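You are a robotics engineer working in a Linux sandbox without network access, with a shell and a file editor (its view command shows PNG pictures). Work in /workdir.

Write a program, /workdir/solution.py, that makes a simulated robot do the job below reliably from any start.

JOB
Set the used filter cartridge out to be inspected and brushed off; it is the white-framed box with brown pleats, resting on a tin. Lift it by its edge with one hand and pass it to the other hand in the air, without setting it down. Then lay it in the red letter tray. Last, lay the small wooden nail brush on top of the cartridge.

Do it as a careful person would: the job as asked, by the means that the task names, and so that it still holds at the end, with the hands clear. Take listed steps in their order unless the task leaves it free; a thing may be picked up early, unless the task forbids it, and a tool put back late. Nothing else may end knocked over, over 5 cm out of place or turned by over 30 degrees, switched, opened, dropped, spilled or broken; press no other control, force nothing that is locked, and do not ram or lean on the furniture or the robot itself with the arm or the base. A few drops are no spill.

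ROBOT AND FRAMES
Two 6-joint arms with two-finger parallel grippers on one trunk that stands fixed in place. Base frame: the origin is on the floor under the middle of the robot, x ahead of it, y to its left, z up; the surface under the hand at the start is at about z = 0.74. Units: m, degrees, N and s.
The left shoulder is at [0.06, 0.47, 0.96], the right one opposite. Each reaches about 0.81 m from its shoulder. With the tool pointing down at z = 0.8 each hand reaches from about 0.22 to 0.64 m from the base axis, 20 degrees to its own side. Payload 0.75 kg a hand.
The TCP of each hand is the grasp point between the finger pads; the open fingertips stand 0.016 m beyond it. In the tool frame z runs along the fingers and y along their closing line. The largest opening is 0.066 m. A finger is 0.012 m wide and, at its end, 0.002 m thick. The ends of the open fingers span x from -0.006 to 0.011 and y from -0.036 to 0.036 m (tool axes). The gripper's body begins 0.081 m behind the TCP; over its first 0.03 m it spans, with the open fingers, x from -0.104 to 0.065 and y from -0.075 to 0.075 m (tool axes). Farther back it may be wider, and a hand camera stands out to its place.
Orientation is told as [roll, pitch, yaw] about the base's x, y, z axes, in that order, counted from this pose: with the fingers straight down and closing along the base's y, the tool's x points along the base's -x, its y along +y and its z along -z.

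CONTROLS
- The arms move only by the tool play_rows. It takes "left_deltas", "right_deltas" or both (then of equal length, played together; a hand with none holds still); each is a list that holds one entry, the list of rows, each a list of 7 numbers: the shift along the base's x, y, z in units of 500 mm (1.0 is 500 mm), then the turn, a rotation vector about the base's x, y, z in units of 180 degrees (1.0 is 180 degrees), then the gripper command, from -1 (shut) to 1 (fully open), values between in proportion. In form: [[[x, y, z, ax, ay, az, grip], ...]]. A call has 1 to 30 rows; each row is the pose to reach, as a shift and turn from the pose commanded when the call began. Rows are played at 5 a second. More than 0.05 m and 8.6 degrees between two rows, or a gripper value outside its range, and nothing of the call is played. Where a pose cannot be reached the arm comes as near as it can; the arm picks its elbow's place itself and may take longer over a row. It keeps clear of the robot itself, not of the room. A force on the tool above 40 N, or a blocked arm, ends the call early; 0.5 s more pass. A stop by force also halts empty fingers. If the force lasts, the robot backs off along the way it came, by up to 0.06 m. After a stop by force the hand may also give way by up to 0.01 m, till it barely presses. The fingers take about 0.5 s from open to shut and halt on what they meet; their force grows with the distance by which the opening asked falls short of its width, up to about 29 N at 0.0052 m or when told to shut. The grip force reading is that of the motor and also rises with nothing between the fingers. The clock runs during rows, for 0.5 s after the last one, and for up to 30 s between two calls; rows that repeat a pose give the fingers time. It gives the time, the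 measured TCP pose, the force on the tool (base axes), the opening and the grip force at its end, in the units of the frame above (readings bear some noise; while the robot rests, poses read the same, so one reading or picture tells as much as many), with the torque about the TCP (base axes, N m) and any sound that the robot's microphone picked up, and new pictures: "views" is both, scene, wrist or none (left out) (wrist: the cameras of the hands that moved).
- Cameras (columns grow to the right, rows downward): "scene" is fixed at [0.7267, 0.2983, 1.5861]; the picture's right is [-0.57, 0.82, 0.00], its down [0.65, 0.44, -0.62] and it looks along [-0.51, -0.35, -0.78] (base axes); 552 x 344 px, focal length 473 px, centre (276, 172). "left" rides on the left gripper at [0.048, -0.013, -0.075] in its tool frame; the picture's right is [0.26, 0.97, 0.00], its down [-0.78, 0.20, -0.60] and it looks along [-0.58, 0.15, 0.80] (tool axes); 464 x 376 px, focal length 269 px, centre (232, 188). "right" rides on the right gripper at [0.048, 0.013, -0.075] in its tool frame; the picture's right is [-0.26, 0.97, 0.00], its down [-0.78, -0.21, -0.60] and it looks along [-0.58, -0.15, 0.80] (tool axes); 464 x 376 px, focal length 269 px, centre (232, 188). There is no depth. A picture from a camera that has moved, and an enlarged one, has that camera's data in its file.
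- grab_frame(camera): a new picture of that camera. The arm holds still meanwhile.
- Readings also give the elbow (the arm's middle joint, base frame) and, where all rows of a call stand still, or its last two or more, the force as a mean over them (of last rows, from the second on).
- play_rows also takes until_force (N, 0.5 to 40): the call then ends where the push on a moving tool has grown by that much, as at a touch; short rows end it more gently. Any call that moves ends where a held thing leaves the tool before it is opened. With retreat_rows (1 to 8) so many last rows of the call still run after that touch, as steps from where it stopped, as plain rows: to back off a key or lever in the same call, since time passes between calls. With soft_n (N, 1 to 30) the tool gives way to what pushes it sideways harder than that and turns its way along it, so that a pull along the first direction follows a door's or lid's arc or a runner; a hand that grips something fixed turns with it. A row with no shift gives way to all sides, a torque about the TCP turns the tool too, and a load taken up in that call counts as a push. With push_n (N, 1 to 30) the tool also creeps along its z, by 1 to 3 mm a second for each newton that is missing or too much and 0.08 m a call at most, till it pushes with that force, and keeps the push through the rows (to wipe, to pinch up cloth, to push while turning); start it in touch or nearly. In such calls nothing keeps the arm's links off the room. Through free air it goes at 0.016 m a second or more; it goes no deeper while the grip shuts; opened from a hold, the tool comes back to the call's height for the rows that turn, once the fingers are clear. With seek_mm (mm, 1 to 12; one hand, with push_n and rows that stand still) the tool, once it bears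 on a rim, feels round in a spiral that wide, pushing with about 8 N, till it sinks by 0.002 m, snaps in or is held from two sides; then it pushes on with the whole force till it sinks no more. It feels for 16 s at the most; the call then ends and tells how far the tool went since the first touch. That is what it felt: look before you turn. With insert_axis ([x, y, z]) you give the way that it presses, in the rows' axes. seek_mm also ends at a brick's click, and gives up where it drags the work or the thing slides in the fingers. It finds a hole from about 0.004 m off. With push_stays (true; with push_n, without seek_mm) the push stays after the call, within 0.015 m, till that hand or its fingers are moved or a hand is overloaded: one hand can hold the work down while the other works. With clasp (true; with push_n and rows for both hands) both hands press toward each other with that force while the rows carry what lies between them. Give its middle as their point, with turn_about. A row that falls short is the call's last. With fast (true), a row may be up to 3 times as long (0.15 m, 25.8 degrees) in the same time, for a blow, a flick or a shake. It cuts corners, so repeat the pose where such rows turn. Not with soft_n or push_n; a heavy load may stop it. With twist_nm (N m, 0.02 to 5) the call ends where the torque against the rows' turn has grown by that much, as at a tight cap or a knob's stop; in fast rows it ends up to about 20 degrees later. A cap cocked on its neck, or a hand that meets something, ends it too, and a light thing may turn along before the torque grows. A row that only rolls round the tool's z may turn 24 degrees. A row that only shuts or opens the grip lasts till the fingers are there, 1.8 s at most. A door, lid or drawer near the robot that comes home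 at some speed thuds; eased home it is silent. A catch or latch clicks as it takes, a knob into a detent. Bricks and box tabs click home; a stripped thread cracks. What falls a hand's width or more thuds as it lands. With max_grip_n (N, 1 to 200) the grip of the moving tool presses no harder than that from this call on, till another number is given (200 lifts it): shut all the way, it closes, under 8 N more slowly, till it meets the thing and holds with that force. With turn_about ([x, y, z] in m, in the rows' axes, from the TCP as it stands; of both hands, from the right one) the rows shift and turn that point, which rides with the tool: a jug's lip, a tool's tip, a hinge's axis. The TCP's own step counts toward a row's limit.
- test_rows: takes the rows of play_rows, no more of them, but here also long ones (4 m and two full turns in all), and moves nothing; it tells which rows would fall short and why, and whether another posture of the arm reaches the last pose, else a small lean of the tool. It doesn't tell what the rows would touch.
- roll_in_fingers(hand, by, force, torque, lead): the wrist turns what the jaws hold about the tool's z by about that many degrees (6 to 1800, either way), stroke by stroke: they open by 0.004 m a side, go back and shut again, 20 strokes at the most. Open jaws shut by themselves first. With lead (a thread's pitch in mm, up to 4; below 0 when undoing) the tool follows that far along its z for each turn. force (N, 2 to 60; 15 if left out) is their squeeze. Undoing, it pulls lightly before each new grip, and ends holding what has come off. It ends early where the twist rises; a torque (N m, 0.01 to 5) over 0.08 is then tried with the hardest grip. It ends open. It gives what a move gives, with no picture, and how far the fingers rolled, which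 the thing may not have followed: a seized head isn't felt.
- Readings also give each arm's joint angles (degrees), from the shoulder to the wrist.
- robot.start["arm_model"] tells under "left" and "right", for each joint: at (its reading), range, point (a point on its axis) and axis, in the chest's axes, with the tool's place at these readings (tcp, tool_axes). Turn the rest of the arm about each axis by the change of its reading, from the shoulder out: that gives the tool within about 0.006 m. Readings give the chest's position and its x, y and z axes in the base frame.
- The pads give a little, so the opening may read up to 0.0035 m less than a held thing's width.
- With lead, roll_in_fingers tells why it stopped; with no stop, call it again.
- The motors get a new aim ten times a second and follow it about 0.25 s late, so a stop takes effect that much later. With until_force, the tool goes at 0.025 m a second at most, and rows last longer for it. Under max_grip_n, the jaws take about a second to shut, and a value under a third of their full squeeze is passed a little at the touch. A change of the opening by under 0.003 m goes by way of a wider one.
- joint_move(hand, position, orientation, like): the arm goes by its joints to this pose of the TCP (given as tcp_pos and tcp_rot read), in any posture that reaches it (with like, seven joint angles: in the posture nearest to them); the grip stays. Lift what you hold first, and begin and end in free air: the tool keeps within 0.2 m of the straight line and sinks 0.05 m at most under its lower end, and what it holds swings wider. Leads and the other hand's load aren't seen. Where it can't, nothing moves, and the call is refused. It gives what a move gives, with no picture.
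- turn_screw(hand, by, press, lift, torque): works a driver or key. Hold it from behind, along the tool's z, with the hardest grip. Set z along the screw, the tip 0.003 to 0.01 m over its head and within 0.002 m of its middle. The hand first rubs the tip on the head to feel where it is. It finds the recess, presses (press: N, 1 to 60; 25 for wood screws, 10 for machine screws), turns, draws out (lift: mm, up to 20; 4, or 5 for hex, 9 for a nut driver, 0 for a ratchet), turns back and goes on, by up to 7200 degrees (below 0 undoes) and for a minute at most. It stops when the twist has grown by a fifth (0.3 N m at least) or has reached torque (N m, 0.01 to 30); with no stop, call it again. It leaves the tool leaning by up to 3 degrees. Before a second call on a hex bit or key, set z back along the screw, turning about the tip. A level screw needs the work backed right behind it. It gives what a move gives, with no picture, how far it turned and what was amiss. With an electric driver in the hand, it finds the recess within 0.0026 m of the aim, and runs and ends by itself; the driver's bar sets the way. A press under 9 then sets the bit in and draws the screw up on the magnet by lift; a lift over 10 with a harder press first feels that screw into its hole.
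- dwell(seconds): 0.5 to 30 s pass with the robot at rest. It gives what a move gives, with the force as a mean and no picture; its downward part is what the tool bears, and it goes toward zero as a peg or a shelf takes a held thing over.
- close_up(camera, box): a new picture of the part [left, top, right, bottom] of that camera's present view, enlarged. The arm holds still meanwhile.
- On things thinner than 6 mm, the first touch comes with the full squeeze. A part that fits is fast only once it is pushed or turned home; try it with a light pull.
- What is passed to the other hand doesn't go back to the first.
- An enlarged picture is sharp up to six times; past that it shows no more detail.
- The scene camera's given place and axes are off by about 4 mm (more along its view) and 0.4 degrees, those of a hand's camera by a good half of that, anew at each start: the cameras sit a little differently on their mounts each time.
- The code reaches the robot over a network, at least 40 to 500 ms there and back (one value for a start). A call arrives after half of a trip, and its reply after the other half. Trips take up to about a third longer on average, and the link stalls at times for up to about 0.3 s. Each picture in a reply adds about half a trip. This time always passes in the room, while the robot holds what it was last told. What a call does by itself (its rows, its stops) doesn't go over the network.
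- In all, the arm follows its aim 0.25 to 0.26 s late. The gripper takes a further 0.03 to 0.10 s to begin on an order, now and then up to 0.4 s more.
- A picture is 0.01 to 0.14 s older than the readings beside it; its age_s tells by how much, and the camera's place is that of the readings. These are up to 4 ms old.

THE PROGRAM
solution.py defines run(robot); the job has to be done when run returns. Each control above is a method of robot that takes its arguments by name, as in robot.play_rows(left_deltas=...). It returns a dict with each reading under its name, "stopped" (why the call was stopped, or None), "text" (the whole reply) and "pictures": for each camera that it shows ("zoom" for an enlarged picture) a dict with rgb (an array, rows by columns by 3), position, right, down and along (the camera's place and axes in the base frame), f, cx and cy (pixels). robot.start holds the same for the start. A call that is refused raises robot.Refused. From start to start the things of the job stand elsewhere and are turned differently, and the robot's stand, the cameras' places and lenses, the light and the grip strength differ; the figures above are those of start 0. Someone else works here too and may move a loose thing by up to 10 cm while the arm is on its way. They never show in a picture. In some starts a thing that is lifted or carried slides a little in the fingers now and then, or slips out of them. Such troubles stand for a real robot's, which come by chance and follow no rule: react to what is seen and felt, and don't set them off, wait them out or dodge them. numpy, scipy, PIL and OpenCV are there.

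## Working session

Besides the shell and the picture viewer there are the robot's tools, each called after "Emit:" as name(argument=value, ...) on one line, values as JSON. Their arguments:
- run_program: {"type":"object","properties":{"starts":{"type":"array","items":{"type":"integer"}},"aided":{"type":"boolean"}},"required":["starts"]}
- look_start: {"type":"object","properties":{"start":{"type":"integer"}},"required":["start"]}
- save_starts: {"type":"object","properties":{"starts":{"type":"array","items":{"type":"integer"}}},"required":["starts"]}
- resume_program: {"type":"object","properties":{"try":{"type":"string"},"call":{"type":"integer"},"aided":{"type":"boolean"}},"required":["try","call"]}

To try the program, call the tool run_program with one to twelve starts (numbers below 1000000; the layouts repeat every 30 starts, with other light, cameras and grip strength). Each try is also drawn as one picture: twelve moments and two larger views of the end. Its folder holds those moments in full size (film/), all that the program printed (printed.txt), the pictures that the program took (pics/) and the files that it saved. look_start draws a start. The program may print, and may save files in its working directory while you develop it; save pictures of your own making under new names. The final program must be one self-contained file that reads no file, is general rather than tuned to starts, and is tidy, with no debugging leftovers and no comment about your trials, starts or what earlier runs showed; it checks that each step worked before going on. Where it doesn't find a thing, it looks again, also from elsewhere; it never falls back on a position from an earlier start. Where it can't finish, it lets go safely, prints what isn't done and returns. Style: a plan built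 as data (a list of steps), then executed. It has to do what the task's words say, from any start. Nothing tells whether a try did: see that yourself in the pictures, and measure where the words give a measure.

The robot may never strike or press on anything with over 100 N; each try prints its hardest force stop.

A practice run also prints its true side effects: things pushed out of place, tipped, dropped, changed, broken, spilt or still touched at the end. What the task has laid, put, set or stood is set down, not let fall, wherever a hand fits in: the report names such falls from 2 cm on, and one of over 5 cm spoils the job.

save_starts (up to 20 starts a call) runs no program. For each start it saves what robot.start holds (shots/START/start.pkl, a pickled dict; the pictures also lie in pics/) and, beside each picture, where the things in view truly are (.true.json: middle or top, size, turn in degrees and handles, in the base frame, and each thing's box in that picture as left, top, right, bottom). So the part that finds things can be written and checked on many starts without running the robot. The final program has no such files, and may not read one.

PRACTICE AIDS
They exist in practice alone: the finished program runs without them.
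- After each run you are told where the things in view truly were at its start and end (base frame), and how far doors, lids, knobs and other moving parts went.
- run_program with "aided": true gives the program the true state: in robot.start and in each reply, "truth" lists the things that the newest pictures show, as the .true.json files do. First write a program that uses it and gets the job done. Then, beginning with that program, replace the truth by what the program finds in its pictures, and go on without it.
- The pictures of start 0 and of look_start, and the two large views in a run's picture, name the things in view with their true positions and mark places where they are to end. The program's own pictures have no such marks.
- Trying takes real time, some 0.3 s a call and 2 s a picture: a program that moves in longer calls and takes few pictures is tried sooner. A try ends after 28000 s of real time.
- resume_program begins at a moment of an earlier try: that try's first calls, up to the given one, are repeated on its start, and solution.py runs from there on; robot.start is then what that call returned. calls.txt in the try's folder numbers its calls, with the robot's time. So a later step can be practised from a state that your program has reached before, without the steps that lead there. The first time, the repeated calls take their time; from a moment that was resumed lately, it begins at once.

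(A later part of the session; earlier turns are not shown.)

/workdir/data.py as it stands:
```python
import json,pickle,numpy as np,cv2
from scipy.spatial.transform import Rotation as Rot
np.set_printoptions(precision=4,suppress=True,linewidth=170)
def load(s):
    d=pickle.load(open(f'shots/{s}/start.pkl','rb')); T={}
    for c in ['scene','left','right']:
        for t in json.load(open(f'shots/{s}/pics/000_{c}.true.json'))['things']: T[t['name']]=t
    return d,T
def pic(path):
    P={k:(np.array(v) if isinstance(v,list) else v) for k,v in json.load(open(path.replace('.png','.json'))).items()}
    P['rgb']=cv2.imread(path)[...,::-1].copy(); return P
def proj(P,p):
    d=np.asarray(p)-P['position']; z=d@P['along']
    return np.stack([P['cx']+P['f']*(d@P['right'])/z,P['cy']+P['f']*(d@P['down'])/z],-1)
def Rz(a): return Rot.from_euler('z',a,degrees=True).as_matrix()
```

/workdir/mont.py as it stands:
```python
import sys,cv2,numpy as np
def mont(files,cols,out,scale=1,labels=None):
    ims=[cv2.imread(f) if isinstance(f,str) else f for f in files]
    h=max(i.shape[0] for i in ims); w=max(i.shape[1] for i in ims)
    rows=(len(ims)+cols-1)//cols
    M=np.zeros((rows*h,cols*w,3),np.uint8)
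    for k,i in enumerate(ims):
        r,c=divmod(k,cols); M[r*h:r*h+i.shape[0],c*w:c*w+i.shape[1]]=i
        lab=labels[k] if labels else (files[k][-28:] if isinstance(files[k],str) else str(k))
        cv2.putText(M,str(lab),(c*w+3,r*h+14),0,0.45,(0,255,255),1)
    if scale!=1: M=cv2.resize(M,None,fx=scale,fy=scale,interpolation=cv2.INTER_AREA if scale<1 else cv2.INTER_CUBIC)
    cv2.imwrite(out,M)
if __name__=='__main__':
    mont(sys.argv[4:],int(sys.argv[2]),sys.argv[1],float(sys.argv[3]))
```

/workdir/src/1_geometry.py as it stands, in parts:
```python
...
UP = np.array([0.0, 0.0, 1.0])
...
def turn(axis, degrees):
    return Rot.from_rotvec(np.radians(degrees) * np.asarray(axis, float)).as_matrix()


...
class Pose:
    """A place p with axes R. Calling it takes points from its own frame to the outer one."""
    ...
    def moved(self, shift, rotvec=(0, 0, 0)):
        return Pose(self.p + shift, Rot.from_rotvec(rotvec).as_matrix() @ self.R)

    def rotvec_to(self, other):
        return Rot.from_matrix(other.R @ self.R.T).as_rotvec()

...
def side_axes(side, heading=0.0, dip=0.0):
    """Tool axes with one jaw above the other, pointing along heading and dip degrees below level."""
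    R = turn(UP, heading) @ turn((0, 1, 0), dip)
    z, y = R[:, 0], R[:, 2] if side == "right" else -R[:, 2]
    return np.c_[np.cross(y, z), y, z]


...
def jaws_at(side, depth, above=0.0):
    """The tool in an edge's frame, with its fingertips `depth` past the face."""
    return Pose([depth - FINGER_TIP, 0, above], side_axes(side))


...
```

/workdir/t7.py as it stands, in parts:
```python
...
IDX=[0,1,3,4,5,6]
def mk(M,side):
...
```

```bash
cd /workdir && cat runs/010_start3/printed.txt; cat runs/009_start3/printed.txt; cat runs/006_start1/printed.txt; cat runs/006_start0/printed.txt
```

```text
start      tilt 32.9(32) yaw -91.0 near [-0.2    0.838] far -0.058 foot 0.746 | tip [-0.167  0.798] dip 30.1 under 49 off 18 | tray [0.41, -0.15] -90.0 err  [-9.7, -2.6, 4.6]
off [ 0.00000000e+00 -8.98647154e-05  1.81955779e-02]
open       tilt 27.1(27) yaw -91.0 near [-0.205  0.822] far -0.053 foot 0.744 | tip [-0.173  0.806] dip 30.0 under 36 off -2 | tray [0.41, -0.15] -90.0 err  [-10.0, -3.4, 7.0]
0.036      tilt 22.9(23) yaw -93.0 near [-0.204  0.81 ] far -0.047 foot 0.744 | tip [-0.178  0.794] dip 44.8 under 30 off -8 | tray [0.41, -0.15] -90.0 err [-0.  1. -0.] [0.8, -2.2, -9.8]
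0.012      tilt 24.5(24) yaw -93.0 near [-0.204  0.814] far -0.049 foot 0.744 | tip [-0.196  0.812] dip 44.9 under 7 off -4 | tray [0.41, -0.15] -90.0 err [ 1. -1.  0.] [11.7, 7.1, -11.7]
0.012      tilt 14.4(14) yaw -91.0 near [-0.202  0.787] far -0.038 foot 0.744 | tip [-0.195  0.784] dip 44.4 under 7 off -3 | tray [0.41, -0.15] -90.0 err [-1.  0. -1.] [-10.8, -6.2, 5.1]
0.012      tilt 12.2(12) yaw -90.0 near [-0.199  0.779] far -0.033 foot 0.744 | tip [-0.192  0.777] dip 43.9 under 7 off -4 | tray [0.412, -0.148] -90.0 err [3. 3. 7.] [2.0, 0.7, 19.2]
start      tilt 32.9(32) yaw -91.0 near [-0.2    0.838] far -0.058 foot 0.746 | tip [-0.167  0.798] dip 30.1 under 49 off 18 | tray [0.41, -0.15] -90.0 err  [-9.7, -2.6, 4.6]
off [ 0.00000000e+00 -8.98647154e-05  1.81955779e-02]
open       tilt 27.1(27) yaw -91.0 near [-0.205  0.822] far -0.053 foot 0.744 | tip [-0.173  0.806] dip 29.9 under 36 off -2 | tray [0.41, -0.15] -90.0 err  [-9.1, -3.2, 6.4]
0.036      tilt 22.5(22) yaw -93.0 near [-0.204  0.809] far -0.047 foot 0.744 | tip [-0.179  0.794] dip 45.0 under 29 off -7 | tray [0.41, -0.15] -90.0 err [-1. -0. -1.] [-0.1, -1.8, -10.7]
0.012      tilt 24.5(24) yaw -93.0 near [-0.204  0.814] far -0.049 foot 0.744 | tip [-0.196  0.812] dip 44.9 under 7 off -4 | tray [0.41, -0.15] -90.0 err [ 1. -0.  1.] [12.5, 6.0, -11.1]
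0.012      tilt 12.2(12) yaw -90.0 near [-0.201  0.779] far -0.035 foot 0.744 | tip [-0.194  0.777] dip 44.4 under 7 off -4 | tray [0.411, -0.15] -90.0 err [2. 1. 6.] [-15.9, -5.0, 18.8]
0.006      tilt 11.8(12) yaw -90.0 near [-0.202  0.779] far -0.036 foot 0.744 | tip [-0.195  0.777] dip 44.3 under 7 off -4 | tray [0.411, -0.151] -90.0 err [-0.  3.  1.] [9.9, 12.1, 14.6]
0.000      tilt 11.8(12) yaw -92.0 near [-0.213  0.779] far -0.047 foot 0.744 | tip [-0.208  0.777] dip 45.2 under 5 off -2 | tray [0.411, -0.162] -91.0 err [-1. -4. -2.] [-2.0, -0.2, 0.8]
-0.005     tilt 11.5(12) yaw -92.0 near [-0.214  0.778] far -0.048 foot 0.744 | tip [-0.21   0.778] dip 45.2 under 3 off -3 | tray [0.41, -0.163] -92.0 err [-2. -2. -5.] [12.7, 6.3, -9.6]
-0.010     tilt 14.8(15) yaw -91.0 near [-0.215  0.787] far -0.051 foot 0.744 | tip [-0.211  0.786] dip 44.7 under 4 off -2 | tray [0.41, -0.164] -92.0 err [2. 0. 0.] [-2.0, 0.3, -10.3]
-0.015     tilt 15.9(16) yaw -92.0 near [-0.217  0.79 ] far -0.054 foot 0.744 | tip [-0.214  0.79 ] dip 44.4 under 2 off -2 | tray [0.41, -0.164] -92.0 err [-1.  0.  0.] [11.6, 5.9, -13.1]
-0.020     tilt 15.9(16) yaw -92.0 near [-0.217  0.79 ] far -0.054 foot 0.744 | tip [-0.219  0.793] dip 44.6 under -3 off -1 | tray [0.41, -0.164] -92.0 err [ 0. -1. -0.] [11.7, 5.1, -12.2]
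-0.060     tilt 0.0(0) yaw -91.0 near [-0.215  0.744] far -0.045 foot 0.744 | tip [-0.246  0.822] dip 44.7 under -77 off -33 | tray [0.41, -0.164] -92.0 err [-1.  0.  1.] [3.4, 0.4, 2.7]
  1   0.0 find tray p [ 0.411 -0.146  0.734] yaw 0 tilt 1 share 0.67 err [ 1.  4. -6.] 
  2   0.0 find cartridge p [0.373 0.15  0.866] yaw 1 tilt 1 share 0.73 err [ 3.  0. -4.] 
  5   6.6 line up l m0.66 d [-6.   0.   2.9] [1.3 0.  3. ] tcp [-76.4   4.1  34.3]
  5   6.6 lean 0.67 l m0.66 d [-6.7 14.   3.2] [2.2 0.3 7.3] tcp [-77.1  -3.6  34. ]
  8  10.0 slide -0.025 l m0.69 d [-2.4  0.  -3.1] [-0.6  0.  -1.5] tcp [-38.2   0.3   2.7]
 13  15.2 slide 0.010 l m0.69 d [ 2.2 -0.   0.5] [ 0.1  0.  -0.5] tcp [-8.  -0.4 -3.2]
 17  18.8 slide 0.010 l m0.67 d [ 0.5 -0.   0.4] [-0.2  0.  -0.5] tcp [-6.3 -0.9 -2.1]
 19  20.7 slide 0.038 l m0.63 d [ 0.4 -0.  -0.2] [-0.8 -0.  -0.4] tcp [21.2  0.1  1.3]
 21  22.8 shut l [0.389 0.22  0.872] [-89.7, -2.1, 5.2] o 0.0399 g 22.3 | cart [0.37, 0.149, 0.87] y-90.0 t1 z[0.848, 0.892]
 23  25.5 lifted l [0.394 0.219 0.978] [-89.6, -2.1, 5.1] o 0.0399 g 21.8 | cart [0.374, 0.145, 0.97] y-90.0 t3 z[0.944, 0.996]
 27  32.0 offered l [0.381 0.063 0.969] [-89.6, 0.1, 0.2] o 0.0399 g 21.9 | cart [0.353, -0.009, 0.961] y-95.0 t3 z[0.936, 0.985]
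 30  35.7 line up r m0.45 d [ -3.2   0.  -15.7] [3.4 0.  0.9] tcp [-77.7   3.7  51.1]
 30  35.7 lean 0.25 r m0.45 d [ -3.2   0.  -15.7] [3.4 0.  0.9] tcp [-77.7   3.7  51.1]
 32  37.3 line up r m0.42 d [-1.  -0.   1.7] [-0.7  0.  -1. ] tcp [-79.3   1.6  30.3]
 32  37.3 lean 0.24 r m0.42 d [-1.  -0.   1.7] [-0.7  0.  -1. ] tcp [-79.3   1.6  30.3]
 35  40.0 line up r m0.42 d [0.3 0.  0.1] [-0. -0. -0.] tcp [-80.8  -1.5  32.2]
 35  40.0 lean 0.23 r m0.42 d [0.3 0.  0.1] [-0. -0. -0.] tcp [-80.8  -1.5  32.2]
 37  41.6 line up r m0.45 d [-0.9  0.  -0.2] [0. 0. 0.] tcp [-80.3   0.4  36. ]
 37  41.6 lean 0.25 r m0.45 d [-0.9  0.  -0.2] [0. 0. 0.] tcp [-80.3   0.4  36. ]
 39  43.2 line up r m0.46 d [ 0.5  0.  -0. ] [-0.  0. -0.] tcp [-81.1   0.4  36. ]
 39  43.2 lean 0.24 r m0.46 d [ 0.5  0.  -0. ] [-0.  0. -0.] tcp [-81.1   0.4  36. ]
 42  46.8 slide -0.025 r m0.40 d [ 7.8 -0.   2.2] [-1.8  0.   5.9] tcp [-48.3   5.6  -1.8]
 44  48.2 slide -0.025 r m0.41 d [35.1  0.   1. ] [ 1.4 -0.  -2.8] tcp [-75.   -3.9  -1.3]
 46  50.1 slide -0.025 r none 0.20
 49  54.7 look p [ 0.352 -0.016  0.935] yaw -4 tilt 2 share 0.83 err [ -3.  -5. -26.] 
 52  58.7 line up r m0.42 d [12.7  0.  23.7] [ 2.5 -0.   2.1] tcp [-95.8   4.9   9.4]
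 52  58.7 lean 0.00 r m0.42 d [12.7  0.  23.7] [ 2.5 -0.   2.1] tcp [-95.8   4.9   9.4]
 55  61.9 line up r m0.46 d [11.9 -0.  -8.2] [-0.1 -0.   1. ] tcp [-92.2   2.   42.9]
 55  61.9 lean 0.44 r m0.46 d [13.8  5.5 -5.6] [-0.1 -2.4  1.4] tcp [-92.5  -2.8  44.2]
 58  64.6 line up r m0.50 d [-4.  0. -0.] [0. 0. 0.] tcp [-76.8   0.1  35.1]
 58  64.6 lean 0.43 r m0.50 d [-2.4  4.6  2.5] [-0.2 -0.1 -0.6] tcp [-78.3  -5.4  32.7]
 60  67.0 slide -0.025 r m0.51 d [-10.6   0.    2.2] [0. 0. 0.] tcp [-30.7   0.2  -1.1]
 64  70.6 slide -0.025 r m0.44 d [-1.   0.  -0.2] [ 0.6  0.  -1.6] tcp [-40.3  -1.4  -1.1]
 69  75.9 slide 0.010 r m0.54 d [ 1.  -0.  -0.9] [-0.3  0.   2.4] tcp [-6.4 -1.1  2.5]
 72  78.9 slide 0.038 r m0.49 d [-1.   0.  -1.1] [0. 0. 0.] tcp [23.1 -0.9 -0.1]
 74  81.0 shut r [ 0.338 -0.065  0.956] [92.5, 2.8, -0.6] o 0.0399 g 21.9 | cart [0.355, -0.011, 0.958] y-95.0 t3 z[0.933, 0.984]
 77  84.9 passed r [ 0.338 -0.064  0.955] [92.1, 2.7, -0.5] o 0.0399 g 22.2 | cart [0.355, -0.01, 0.957] y-95.0 t3 z[0.932, 0.982]
 79  87.5 find tray p [ 0.459 -0.189  0.74 ] yaw -90 tilt 0 share 0.36 err [ 49. -39.  -0.] 
 81  92.0 search tray none | tray [0.41, -0.15, 0.772] y-90.0 t0 z[0.74, 0.805]
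 82  94.4 TEXT right ['right hand out of reach, approached as far as the arm can: row 4 (row 4: the arm is stretched; short by 0.013 m and 0.0 degrees)']
 83  94.4 search tray none | tray [0.41, -0.15, 0.772] y-90.0 t0 z[0.74, 0.805]
 85  97.8 search tray none | tray [0.41, -0.15, 0.772] y-90.0 t0 z[0.74, 0.805]
Stopped: the tray was not found. Not done: lay the cartridge in the tray; pick up the brush; lay the brush on the cartridge.
  1   0.0 find tray p [ 0.353 -0.114  0.74 ] yaw -89 tilt 0 share 0.93 err [  0. -11.  -0.] 
  2   0.0 find cartridge p [0.371 0.193 0.867] yaw -0 tilt 0 share 0.88 err [ 1. -7. -3.] 
  5   7.1 line up l m0.57 d [-11.2   0.   13.3] [-1.2 -0.   2.9] tcp [-72.3   2.9  23.6]
  5   7.1 lean 0.00 l m0.57 d [-11.2   0.   13.3] [-1.2 -0.   2.9] tcp [-72.3   2.9  23.6]
  8  10.7 line up l m0.51 d [11.8  0.  -4.7] [ 0.6 -0.   3.3] tcp [-92.9   5.6  40. ]
  8  10.7 lean 0.67 l m0.51 d [12.9 14.2 -1.7] [ 0.6 -1.7  3.5] tcp [-93.7  -8.4  40. ]
 11  13.6 line up l m0.54 d [-6.3  0.  -1.9] [-1.  -0.  -3.8] tcp [-73.7  -6.2  36.1]
 11  13.6 lean 0.54 l m0.54 d [-4.3  4.8  0.4] [-0.3  0.1 -1.4] tcp [-75.9  -7.5  33.7]
 14  17.4 slide -0.025 l m0.70 d [-8.6 -0.  -1.1] [-0. -0. -0.] tcp [-32.2   0.2   0.2]
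 16  19.0 slide -0.025 l m0.71 d [0.  0.  0.6] [-0.  0. -0.] tcp [-39.2  -0.2  -1.4]
 20  23.4 slide 0.010 l m0.68 d [-1.3  0.  -0.9] [-0.4 -0.  -1. ] tcp [-4.4  0.7 -0.1]
 23  26.6 slide 0.038 l m0.63 d [ 0.4  0.  -1.8] [-0.8 -0.  -0.4] tcp [21.6 -0.5  0.5]
 25  28.8 shut l [0.391 0.27  0.88 ] [-91.3, 1.5, 4.1] o 0.0398 g 29.1 | cart [0.371, 0.2, 0.87] y-90.0 t1 z[0.848, 0.892]
 27  31.7 lifted l [0.395 0.27  0.982] [-91.2, 2.5, 4.0] o 0.0398 g 28.9 | cart [0.377, 0.199, 0.97] y-89.0 t2 z[0.946, 0.995]
 29  37.8 FORCE left [-20.7, 12.6, 0.8]
 30  37.8 offered l [0.385 0.046 0.982] [-88.5, 0.4, -44.7] o 0.0398 g 29.0 | cart [0.324, -0.001, 0.966] y-137.0 t5 z[0.938, 0.994]
 31  40.8 FORCE right [-30.4, -8.9, -1.0]
 32  42.1 FORCE right [24.7, 7.1, -1.7]
 34  43.3 line up r m0.43 d [ 10.6  -0.  -21.2] [-6.5  0.   0.1] tcp [-91.4  -6.   47.1]
 34  43.3 lean 0.49 r m0.43 d [ 10.6  20.  -23.6] [-6.9  3.1 -0.9] tcp [-93.4 -27.7  42.1]
 35  45.2 FORCE right [29.5, 10.3, -5.4]
 36  45.2 line up r m0.55 d [3.5 0.  1.1] [-0.  0. -0.] tcp [-83.3  -1.4  35.4]
 36  45.2 lean 0.56 r m0.55 d [ 3.4 -2.3  0.9] [-0.2 -0.2  0.1] tcp [-83.1   1.   35.8]
 40  51.2 FORCE right [-23.1, -10.6, 4.2]
 41  51.2 slide -0.025 r m0.56 d [14.1  0.  -2.3] [-0.  0. -0.] tcp [-54.3   0.2   0.9]
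 46  56.5 slide -0.025 r m0.51 d [-12.2   0.    3.8] [0. 0. 0.] tcp [-27.8   0.4  -7.2]
 51  61.8 slide -0.025 r m0.54 d [11.5  0.  -5.1] [-0.  0. -0.] tcp [-53.2   0.1   8.1]
 54  65.0 slide -0.025 r m0.51 d [-12.4   0.    4.1] [ 0. -0.  0.] tcp [-29.4   0.7  -3.8]
 55  66.8 FORCE right [24.1, 11.7, -7.9]
 57  67.9 slide 0.010 r m0.53 d [ 8.8 -0.  -3. ] [-0.  0. -0.] tcp [-14.   -1.    3.3]
 61  71.8 slide 0.010 r m0.48 d [-2.1 -0.   0.9] [-2.9 -0.  -5.7] tcp [-3.7 -0.8  0.4]
 62  73.8 FORCE right [21.1, 10.9, -8.0]
 64  75.0 slide 0.038 r m0.40 d [-2.3 -0.   1. ] [1.5 0.  3.8] tcp [24.8 -1.8 -0.9]
 66  77.2 shut r [ 0.376 -0.057  0.957] [87.9, -10.4, 38.7] o 0.04 g 28.6 | cart [0.324, -0.001, 0.963] y-137.0 t5 z[0.935, 0.99]
 68  81.3 FORCE left [-26.1, 10.4, 2.8]
 69  81.3 passed r [ 0.376 -0.058  0.956] [87.6, -10.7, 39.0] o 0.04 g 29.5 | cart [0.322, -0.002, 0.961] y-137.0 t5 z[0.933, 0.99]
 71  84.4 find tray p [ 0.354 -0.112  0.74 ] yaw -89 tilt 0 share 0.58 err [ 1. -9. -0.] 
 72  84.4 in hand r m0.32 d [-0.1  0.  -5.5] [0.2 0.  2.8] tcp [22.1 -1.1  5.5]
 76  91.6 watch tray p [ 0.347 -0.086  0.72 ] yaw -87 tilt 3 share 0.41 err [ -6.  17. -20.] 
 76  91.6 watch rel [-13. -11. 210.] yaw 5.1 tilt 23.1 share 0.77 err [ 5. -8.  5.] | cart [0.349, -0.085, 0.945] y-177.0 t23 z[0.876, 1.014]
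 79  95.8 in hand r m0.41 d [-11.8   0.    3.9] [-4.2  0.  -2.4] tcp [33.8  1.7 -3.8]
 80  95.8 watch tray p [ 0.292 -0.117  0.667] yaw -95 tilt 56 share 0.39 err [-61. -14. -73.] 
 80  95.8 watch rel [  66. -146.  159.] yaw 7.1 tilt 38.8 share 0.55 err [ 101. -154.   13.] | cart [0.36, -0.067, 0.886] y-178.0 t26 z[0.815, 0.957]
 85 104.8 in hand r m0.38 d [ 4.9  0.  -5.2] [ 4.  -0.  -2.4] tcp [28.9  1.5  5.1]
Stopped: the cartridge is no longer in the right hand. Not done: lay the cartridge in the tray; pick up the brush; lay the brush on the cartridge.
```

View /workdir/runs/006_start3/film.png

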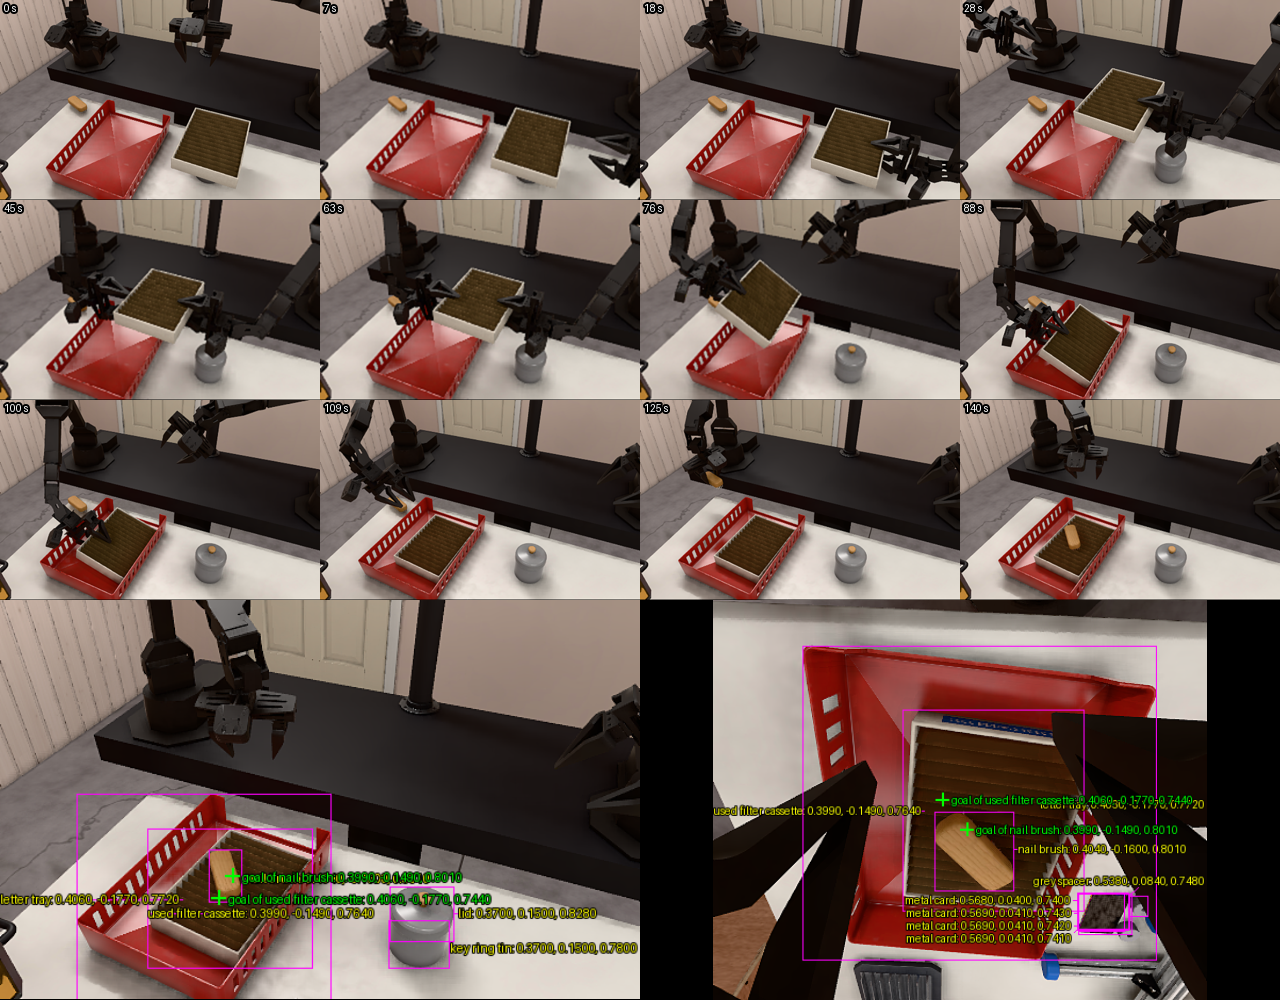

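```bash
cd /workdir && python3 mont.py v/m1.jpg 5 0.75 runs/006_start3/d0{05,08,11,13,24,26,34,36,46,53,61,65,69,75,93}.jpg
```

```text
(no output)
```

View /workdir/v/m1.jpg

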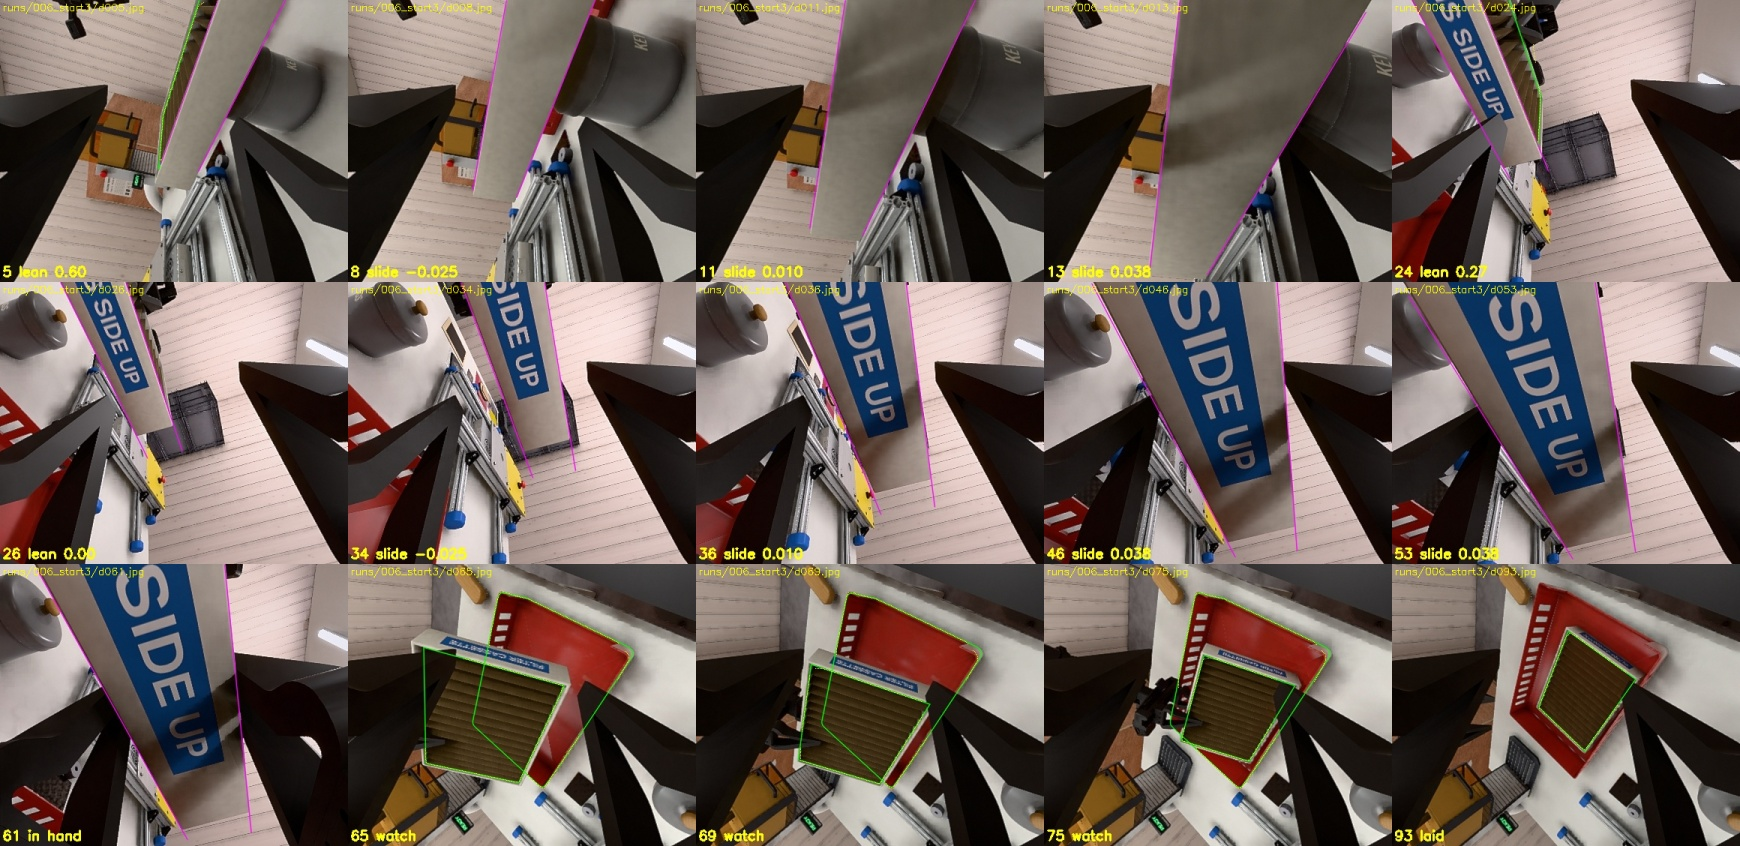

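```bash
cd /workdir && python3 mont.py v/m2.jpg 5 0.75 runs/006_start1/d0{05,30,42,44,46,49,52,55,72}.jpg runs/006_start0/d0{05,34,41,57,72,79}.jpg; cat t10.py; cat t7.py | head -60; cat runs/006_start3/calls.txt | head -20; ls runs/006_start3/pics | head -60
```

```text
from t7 import *
exec(open('src/2_seeing.py').read())
d,T=load(3); fk,ik=mk(d['arm_model'],'left'); v=View(d['pictures']['left'],'left')
tcp=Pose(d['left_tcp_pos'],Rot.from_euler('xyz',d['left_tcp_rot'],degrees=True).as_matrix()@down_axes()); cam=tcp.inv()@v.pose
def vis(poly):
    run,n,L=sides(poly); pts=np.concatenate([poly[k]+run[k]*np.linspace(0,1,max(2,int(L[k]/3)))[:,None] for k in range(len(poly))])
    return (v.sample(~v.hidden,pts)>.9).mean()
res=[]
for h in (-150,-135,-120,-105,-90):
 for dip in (45,55,65,75,90):
  for dist in (.42,.48):
   for ox,oy in ((0,.1),(0,.2),(0,.3),(.08,.2),(-.08,.2)):
    R=side_axes('left',h,dip); out=[]; qs=[]
    for c,yaw,L in (((.41,-.15),0,.17),((.46,-.2),0,.17),((.353,-.103),90,.22),((.48,.054),97,.22)):
        tray=Pose([*c,.74],turn(UP,yaw)); P=Pose(tray.p+.04*UP-R@cam(dist*np.array([ox,oy,1])/np.linalg.norm([ox,oy,1])),R); v.pose=P@cam
        o=[vis(tray_outline(v,tray))]
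        for lift in (0,.11):
            t=np.degrees(np.arcsin(.093/L)); C=Pose([c[0],c[1]+.03,.744+.063+lift],turn((1,0,0),-t)@turn(UP,yaw)); o.append(vis(pleat_outline(v,C)))
        out.append(o); qs.append(np.linalg.norm(P([0,0,-.2])-[.06,.47,.96]))
    out=np.array(out); w=tray.p-v.pose.p; w/=np.linalg.norm(w)
    res.append((out.mean(),h,dip,dist,ox,oy,out.min(0).round(2),np.round(qs,2),w.round(2),(P.p-tray.p).round(2)))
for r in [r for r in sorted(res,key=lambda r:-r[0]) if r[7].max()<.59][:30]: print('%.2f'%r[0],*r[1:])
from data import *
import sys
src=''.join(open(f).read() for f in ['src/1_geometry.py']); exec(src)
IDX=[0,1,3,4,5,6]
def mk(M,side):
    m=M[side]
    def fk(q):
        T=Pose()
        for i,j in enumerate(IDX):
            R=turn(np.array(m['axis'][j])/np.linalg.norm(m['axis'][j]),q[i]-m['at'][j]); p=np.array(m['point'][j]); T=T@Pose(p-R@p,R)
        return Pose([0,0,.9602])@T@Pose(m['tcp'],Rot.from_matrix(np.array(m['tool_axes']).T).as_matrix())
    def ik(T,q0): return least_squares(lambda q:np.r_[fk(q).p-T.p,0.2*fk(q).rotvec_to(T)],q0).x
    return fk,ik
if __name__=='__main__':
  run=sys.argv[1]
  M=pickle.load(open(run+'/model.pkl','rb')); mv=pickle.load(open(run+'/moves.pkl','rb'))
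  if len(sys.argv)>3: print(M['right'])
  side=sys.argv[2]
  fk,ik=mk(M,side); last=np.array(M[side]['at'])[IDX]; lastc=last
  np.set_printoptions(precision=2,suppress=True,linewidth=220,formatter={'float':lambda x:'%6.2f'%x})
  for m in mv:
    if m['side']!=side: continue
    q=np.array(m['q'])[IDX]; qr=ik(Pose(*m['tcp']),q); qc=ik(Pose(*m['aim']),q)
    print('%3d'%m['n'],'dq',qr-last,'lag',qc-qr,'q',q.round().astype(int),'ikerr %.2f'%np.abs(qr-q).max()); last=qr
1 0.3 s grab_frame
2 1.2 s grab_frame
3 5.2 s play_rows
4 6.7 s play_rows
5 6.9 s grab_frame
6 10.0 s play_rows
7 11.2 s play_rows
8 11.3 s grab_frame
9 13.1 s play_rows
10 14.2 s play_rows
11 14.4 s grab_frame
12 16.1 s play_rows
13 16.3 s grab_frame
14 18.2 s play_rows
15 18.4 s grab_frame
16 21.0 s play_rows
17 21.2 s grab_frame
18 24.0 s play_rows
19 26.4 s play_rows
20 27.5 s play_rows
000_left.json
000_left.png
000_right.json
000_right.png
000_scene.json
000_scene.png
001_scene.json
001_scene.png
002_scene.json
002_scene.png
006_left.json
006_left.png
009_left.json
009_left.png
013_left.json
013_left.png
015_left.json
015_left.png
018_scene.json
018_scene.png
020_scene.json
020_scene.png
025_scene.json
025_scene.png
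028_right.json
028_right.png
031_right.json
031_right.png
033_right.json
033_right.png
035_right.json
035_right.png
038_right.json
038_right.png
040_right.json
040_right.png
042_right.json
042_right.png
048_right.json
048_right.png
054_right.json
054_right.png
060_right.json
060_right.png
062_right.json
062_right.png
065_scene.json
065_scene.png
068_scene.json
068_scene.png
070_scene.json
070_scene.png
071_right.json
071_right.png
075_left.json
075_left.png
076_left.json
076_left.png
079_right.json
079_right.png
```

View /workdir/v/m2.jpg

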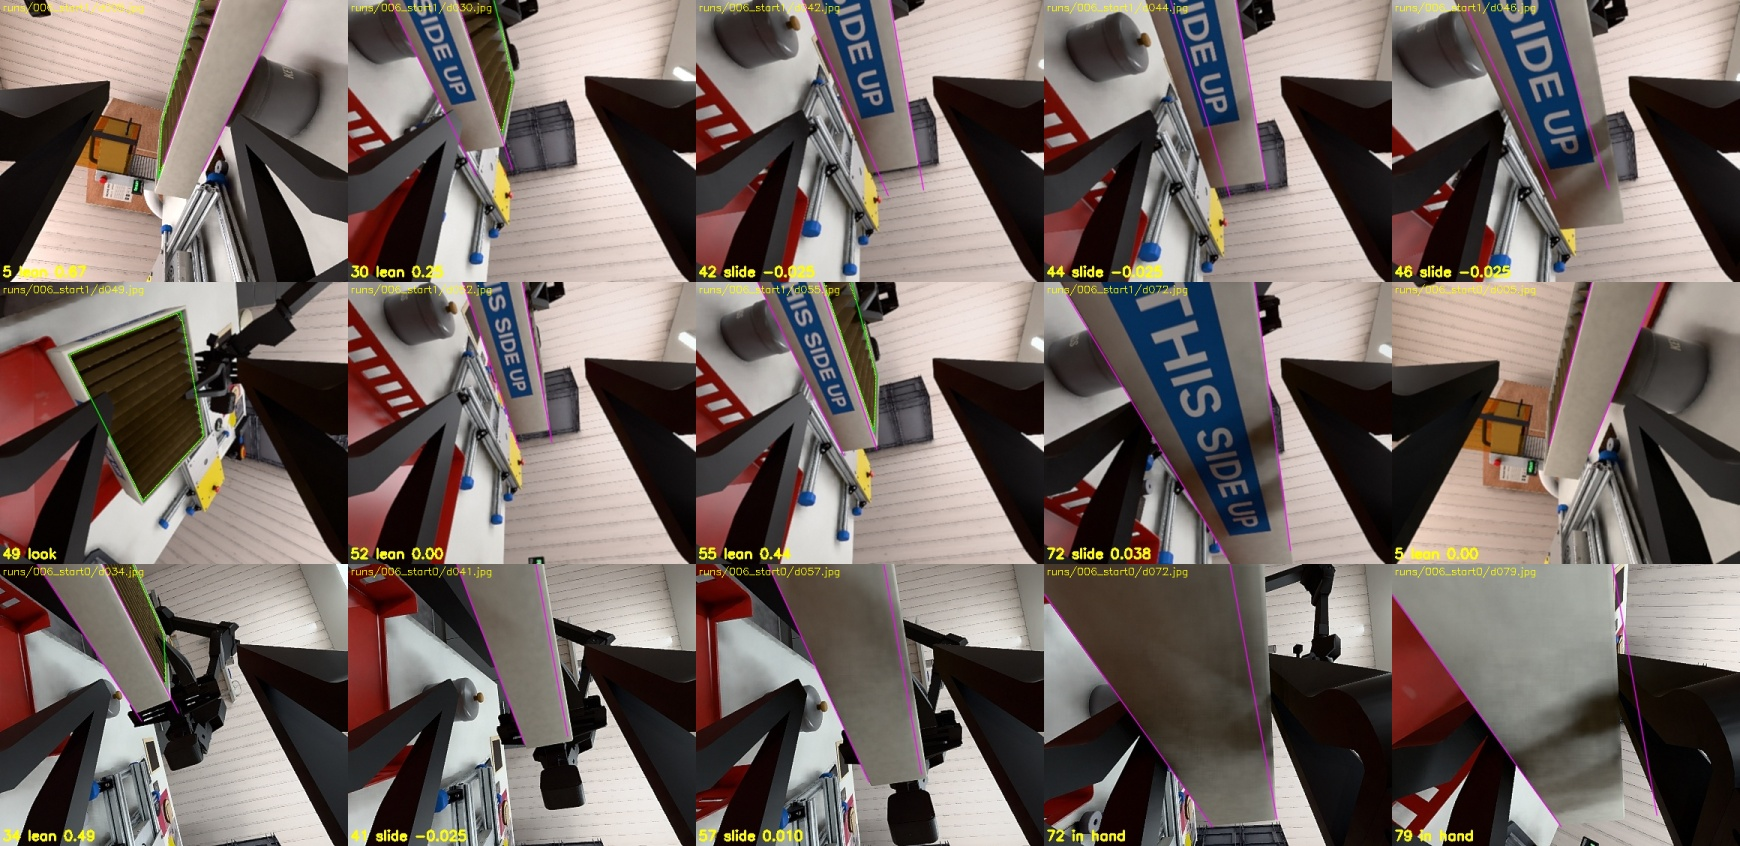

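```bash
cd /workdir && cat > t11.py <<'E'
from t7 import *
d,T=load(0); M=d['arm_model']
print(np.array(M['left']['range'])[IDX]); print(np.array(M['right']['range'])[IDX])
def track(side,poses):
    fk,ik=mk(M,side); q=np.array(M[side]['at'],float)[IDX]; last=fk(q); lo=q.copy(); hi=q.copy(); out=[]
    for P in poses:
        for k in range(1,21):
            q=ik(last.moved((P.p-last.p)*k/20,last.rotvec_to(P)*k/20),q); lo=np.minimum(lo,q); hi=np.maximum(hi,q)
        last=P; out.append((q.round().astype(int),round(np.linalg.norm(fk(q).p-P.p),3)))
    return out
for mid,hl in (((.38,0,.97),-90),((.26,0,.99),-135),((.45,0,.97),-45),((.47,-.03,.97),-60),((.48,-.06,.97),-75),((.5,-.08,.97),-90)):
    for hr in ((90,) if mid[0]==.38 else (135,) if hl==-135 else (hl+90,)):
        L=Pose(mid,turn(UP,hl))@Pose([-.085,0,0])@jaws_at('left',.038)
        dd=.085 if hr==90 else .11
        F=Pose(mid,turn(UP,hr))@Pose([-dd,0,0])
        print(mid,hl,hr); print('  L',track('left',[Pose([.37,.3,.87],side_axes('left',-90)),L,L@Pose([0,0,-.09])])[1:])
        print('  R',track('right',[Pose([.36,-.27,1.06],side_axes('right',90,30)),F@jaws_at('right',-.065,.05),F@jaws_at('right',.038),Pose([.35,-.2,1.0],side_axes('right',90,25))]))
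E
python3 t11.py
```

```text
[[-175.  175.]
 [-104.   70.]
 [   2.  178.]
 [-175.  175.]
 [-105.  126.]
 [-175.  175.]]
[[-175.  175.]
 [-104.   70.]
 [   2.  178.]
 [-175.  175.]
 [-105.  126.]
 [-175.  175.]]
(0.38, 0, 0.97) -90 90
  L [(array([ 33,  27, 113, 116,  70, -55]), np.float64(0.0)), (array([ 20,  22, 123, 107,  79, -57]), np.float64(0.0))]
  R [(array([  5,  -7, 118,  63,  76, -16]), np.float64(0.0)), (array([ 18,  14, 122, 103,  78, -48]), np.float64(0.0)), (array([ 33,  27, 113, 116,  70, -55]), np.float64(0.0)), (array([ 17,   0, 126,  78,  62, -29]), np.float64(0.0))]
(0.26, 0, 0.99) -135 135
  L [(array([ 36,  38,  86,  85,  97, -35]), np.float64(0.0)), (array([ 26,  42,  79,  80, 106, -33]), np.float64(0.0))]
  R [(array([  5,  -7, 118,  63,  76, -16]), np.float64(0.0)), (array([ 22,  39,  73,  81, 111, -24]), np.float64(0.0)), (array([ 33,  39,  85,  83, 100, -34]), np.float64(0.0)), (array([ 17,   0, 126,  78,  62, -29]), np.float64(0.0))]
(0.45, 0, 0.97) -45 45
  L [(array([ 54,  23, 121, 191,  54, -97]), np.float64(0.0)), (array([ 57,  13, 140, 194,  64, -96]), np.float64(0.0))]
  R [(array([  5,  -7, 118,  63,  76, -16]), np.float64(0.0)), (array([  60,   -2,  146,  198,   55, -100]), np.float64(0.0)), (array([ 55,  20, 126, 192,  57, -97]), np.float64(0.0)), (array([ 17,   0, 126,  78,  62, -29]), np.float64(0.0))]
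(0.47, -0.03, 0.97) -60 30
  L [(array([ 44,  28, 111, 160,  51, -77]), np.float64(0.0)), (array([ 40,  18, 131, 157,  61, -78]), np.float64(0.0))]
  R [(array([  5,  -7, 118,  63,  76, -16]), np.float64(0.0)), (array([  74,    2,  140,  230,   64, -118]), np.float64(0.0)), (array([  61,   22,  124,  217,   61, -110]), np.float64(0.0)), (array([ 17,   0, 126,  78,  62, -29]), np.float64(0.0))]
(0.48, -0.06, 0.97) -75 15
  L [(array([ 38,  36,  96, 131,  53, -56]), np.float64(0.0)), (array([ 30,  27, 114, 128,  63, -60]), np.float64(0.0))]
  R [(array([  5,  -7, 118,  63,  76, -16]), np.float64(0.0)), (array([  82,   10,  128,  252,   75, -129]), np.float64(0.0)), (array([  67,   25,  117,  238,   68, -121]), np.float64(0.0)), (array([ 17,   0, 126,  78,  62, -29]), np.float64(0.0))]
(0.5, -0.08, 0.97) -90 0
  L [(array([ 33,  48,  71, 108,  61, -34]), np.float64(0.0)), (array([ 24,  41,  86, 105,  71, -39]), np.float64(0.0))]
  R [(array([  5,  -7, 118,  63,  76, -16]), np.float64(0.0)), (array([  83,   22,  109,  265,   85, -139]), np.float64(0.0)), (array([  69,   32,  104,  254,   75, -132]), np.float64(0.0)), (array([ 17,   0, 126,  78,  62, -29]), np.float64(0.0))]
```

```bash
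cd /workdir && cat > t12.py <<'E'
from data import *
for s in range(30):
    d,T=load(s); f=lambda n:(T[n]['centre'][:2],T[n]['yaw']) if n in T else None
    print(s,f('used filter cassette') or f('filter pad used'),f('letter tray'),f('nail brush'), np.round(d['pictures']['scene']['position'],2))
E
python3 t12.py; cat t8.py; python3 mont.py v/m3.jpg 4 0.9 runs/006_start3/d{099,101,104,109,114,118}.jpg runs/010_start3/w{2,3}.png
```

```text
0 ([0.37, 0.2], -90.0) ([0.353, -0.103], -179.0) ([0.373, -0.348], -96.0) [0.73 0.3  1.59]
1 ([0.37, 0.15], -90.0) ([0.41, -0.15], -90.0) ([0.446, -0.331], 13.0) [0.88 0.44 1.35]
2 ([0.42, 0.2], -90.0) ([0.388, -0.079], 88.0) ([0.422, -0.342], 33.0) [ 0.77 -0.6   1.44]
3 ([0.37, 0.15], -90.0) ([0.41, -0.15], -90.0) ([0.263, -0.403], -111.0) [0.92 0.21 1.43]
4 ([0.42, 0.15], -90.0) ([0.46, -0.15], -90.0) ([0.43, -0.358], -12.0) [0.61 0.47 1.55]
5 ([0.37, 0.1], -90.0) ([0.41, -0.2], -90.0) ([0.27, -0.427], -33.0) [0.97 0.25 1.88]
6 ([0.37, 0.1], -90.0) ([0.41, -0.2], -90.0) ([0.438, -0.4], 52.0) [ 0.67 -0.74  1.48]
7 ([0.37, 0.15], -90.0) ([0.41, -0.15], -90.0) ([0.35, -0.393], -28.0) [ 0.64 -0.63  1.55]
8 ([0.37, 0.15], -90.0) ([0.41, -0.15], -90.0) ([0.282, -0.401], 176.0) [0.23 0.4  1.62]
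9 ([0.37, 0.15], -90.0) ([0.41, -0.15], -90.0) ([0.385, -0.366], 22.0) [ 0.84 -0.68  1.87]
10 ([0.37, 0.15], -90.0) ([0.41, -0.15], -90.0) ([0.348, -0.388], -75.0) [1.28 0.24 1.62]
11 ([0.37, 0.15], -90.0) ([0.41, -0.15], -90.0) ([0.247, -0.346], 157.0) [0.81 0.37 1.46]
12 ([0.37, 0.15], -90.0) ([0.41, -0.15], -90.0) ([0.306, -0.383], 30.0) [0.98 0.02 1.46]
13 ([0.37, 0.1], -90.0) ([0.41, -0.2], -90.0) ([0.296, -0.457], 53.0) [1.12 0.27 1.77]
14 ([0.42, 0.15], -90.0) ([0.46, -0.15], -90.0) ([0.432, -0.39], -170.0) [0.98 0.27 1.46]
15 ([0.42, 0.15], -90.0) ([0.388, -0.146], -96.0) ([0.498, -0.377], -124.0) [ 0.85 -0.35  1.62]
16 ([0.37, 0.15], -90.0) ([0.41, -0.15], -90.0) ([0.403, -0.384], -158.0) [ 0.6  -0.78  1.38]
17 ([0.42, 0.15], -90.0) ([0.46, -0.15], -90.0) ([0.389, -0.33], 173.0) [ 0.76 -0.43  1.59]
18 ([0.37, 0.15], -90.0) ([0.41, -0.15], -90.0) ([0.444, -0.375], -1.0) [ 0.82 -0.25  1.63]
19 ([0.37, 0.15], -90.0) ([0.41, -0.15], -90.0) ([0.307, -0.407], -176.0) [ 0.58 -0.75  1.42]
20 ([0.42, 0.15], -90.0) ([0.46, -0.15], -90.0) ([0.357, -0.367], -96.0) [0.71 0.31 1.6 ]
21 ([0.37, 0.15], -90.0) ([0.384, -0.135], -4.0) ([0.449, -0.406], 34.0) [0.81 0.29 1.56]
22 ([0.42, 0.15], -90.0) ([0.46, -0.15], -90.0) ([0.326, -0.327], -3.0) [0.76 0.31 1.6 ]
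23 ([0.42, 0.1], -90.0) ([0.46, -0.2], -90.0) ([0.393, -0.434], 133.0) [ 0.84 -0.56  1.56]
24 ([0.37, 0.15], -90.0) ([0.41, -0.15], -90.0) ([0.466, -0.404], 146.0) [ 0.87 -0.65  1.39]
25 ([0.42, 0.15], -90.0) ([0.46, -0.15], -90.0) ([0.351, -0.36], 3.0) [0.95 0.01 1.54]
26 ([0.42, 0.1], -90.0) ([0.46, -0.2], -90.0) ([0.471, -0.419], 106.0) [0.55 0.37 1.63]
27 ([0.37, 0.15], -90.0) ([0.41, -0.15], -90.0) ([0.433, -0.409], 110.0) [ 0.84 -0.67  1.4 ]
28 ([0.52, 0.3], -90.0) ([0.48, 0.054], -173.0) ([0.465, -0.262], -140.0) [0.82 0.77 1.82]
29 ([0.37, 0.15], -90.0) ([0.41, -0.15], -90.0) ([0.454, -0.404], -85.0) [0.93 0.35 1.41]
from data import *
exec(open('src/1_geometry.py').read())
prof=np.array([(0,.002),(.025,.014),(.049,.025),(.065,.027),(.097,.027),(.097,.05),(.127,.05)])
for s in range(30):
    d,T=load(s); b=T['nail brush']; t=T['letter tray']
    tray=Pose([*t['centre'][:2],.74],turn(UP,t['yaw']+90))
    out=[]
    for op in (.066,.05):
        g=Pose([*b['centre'][:2],.768],down_axes(b['yaw']))
        pts=np.array([(x,sy*(op/2+o),.016-bk) for bk,o in prof for sy in(-1,1) for x in (-.008,.011)])
        q=tray.inv()(g(pts)); dd=np.maximum(np.abs(q[:,:2])-TRAY_HALF,0); dz=np.maximum(q[:,2]-.065,0)
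        ins=(np.abs(q[:,:2])-TRAY_HALF).max(1)
        c=np.where(ins<0,np.maximum(ins,q[:,2]-.065),np.hypot(np.linalg.norm(dd,axis=1),dz)); out.append(round(c.min()*1000))
    print(s,b['centre'][:2],b['yaw'],out,'r',round(np.hypot(b['centre'][0]-.06,b['centre'][1]+.47),2))
```

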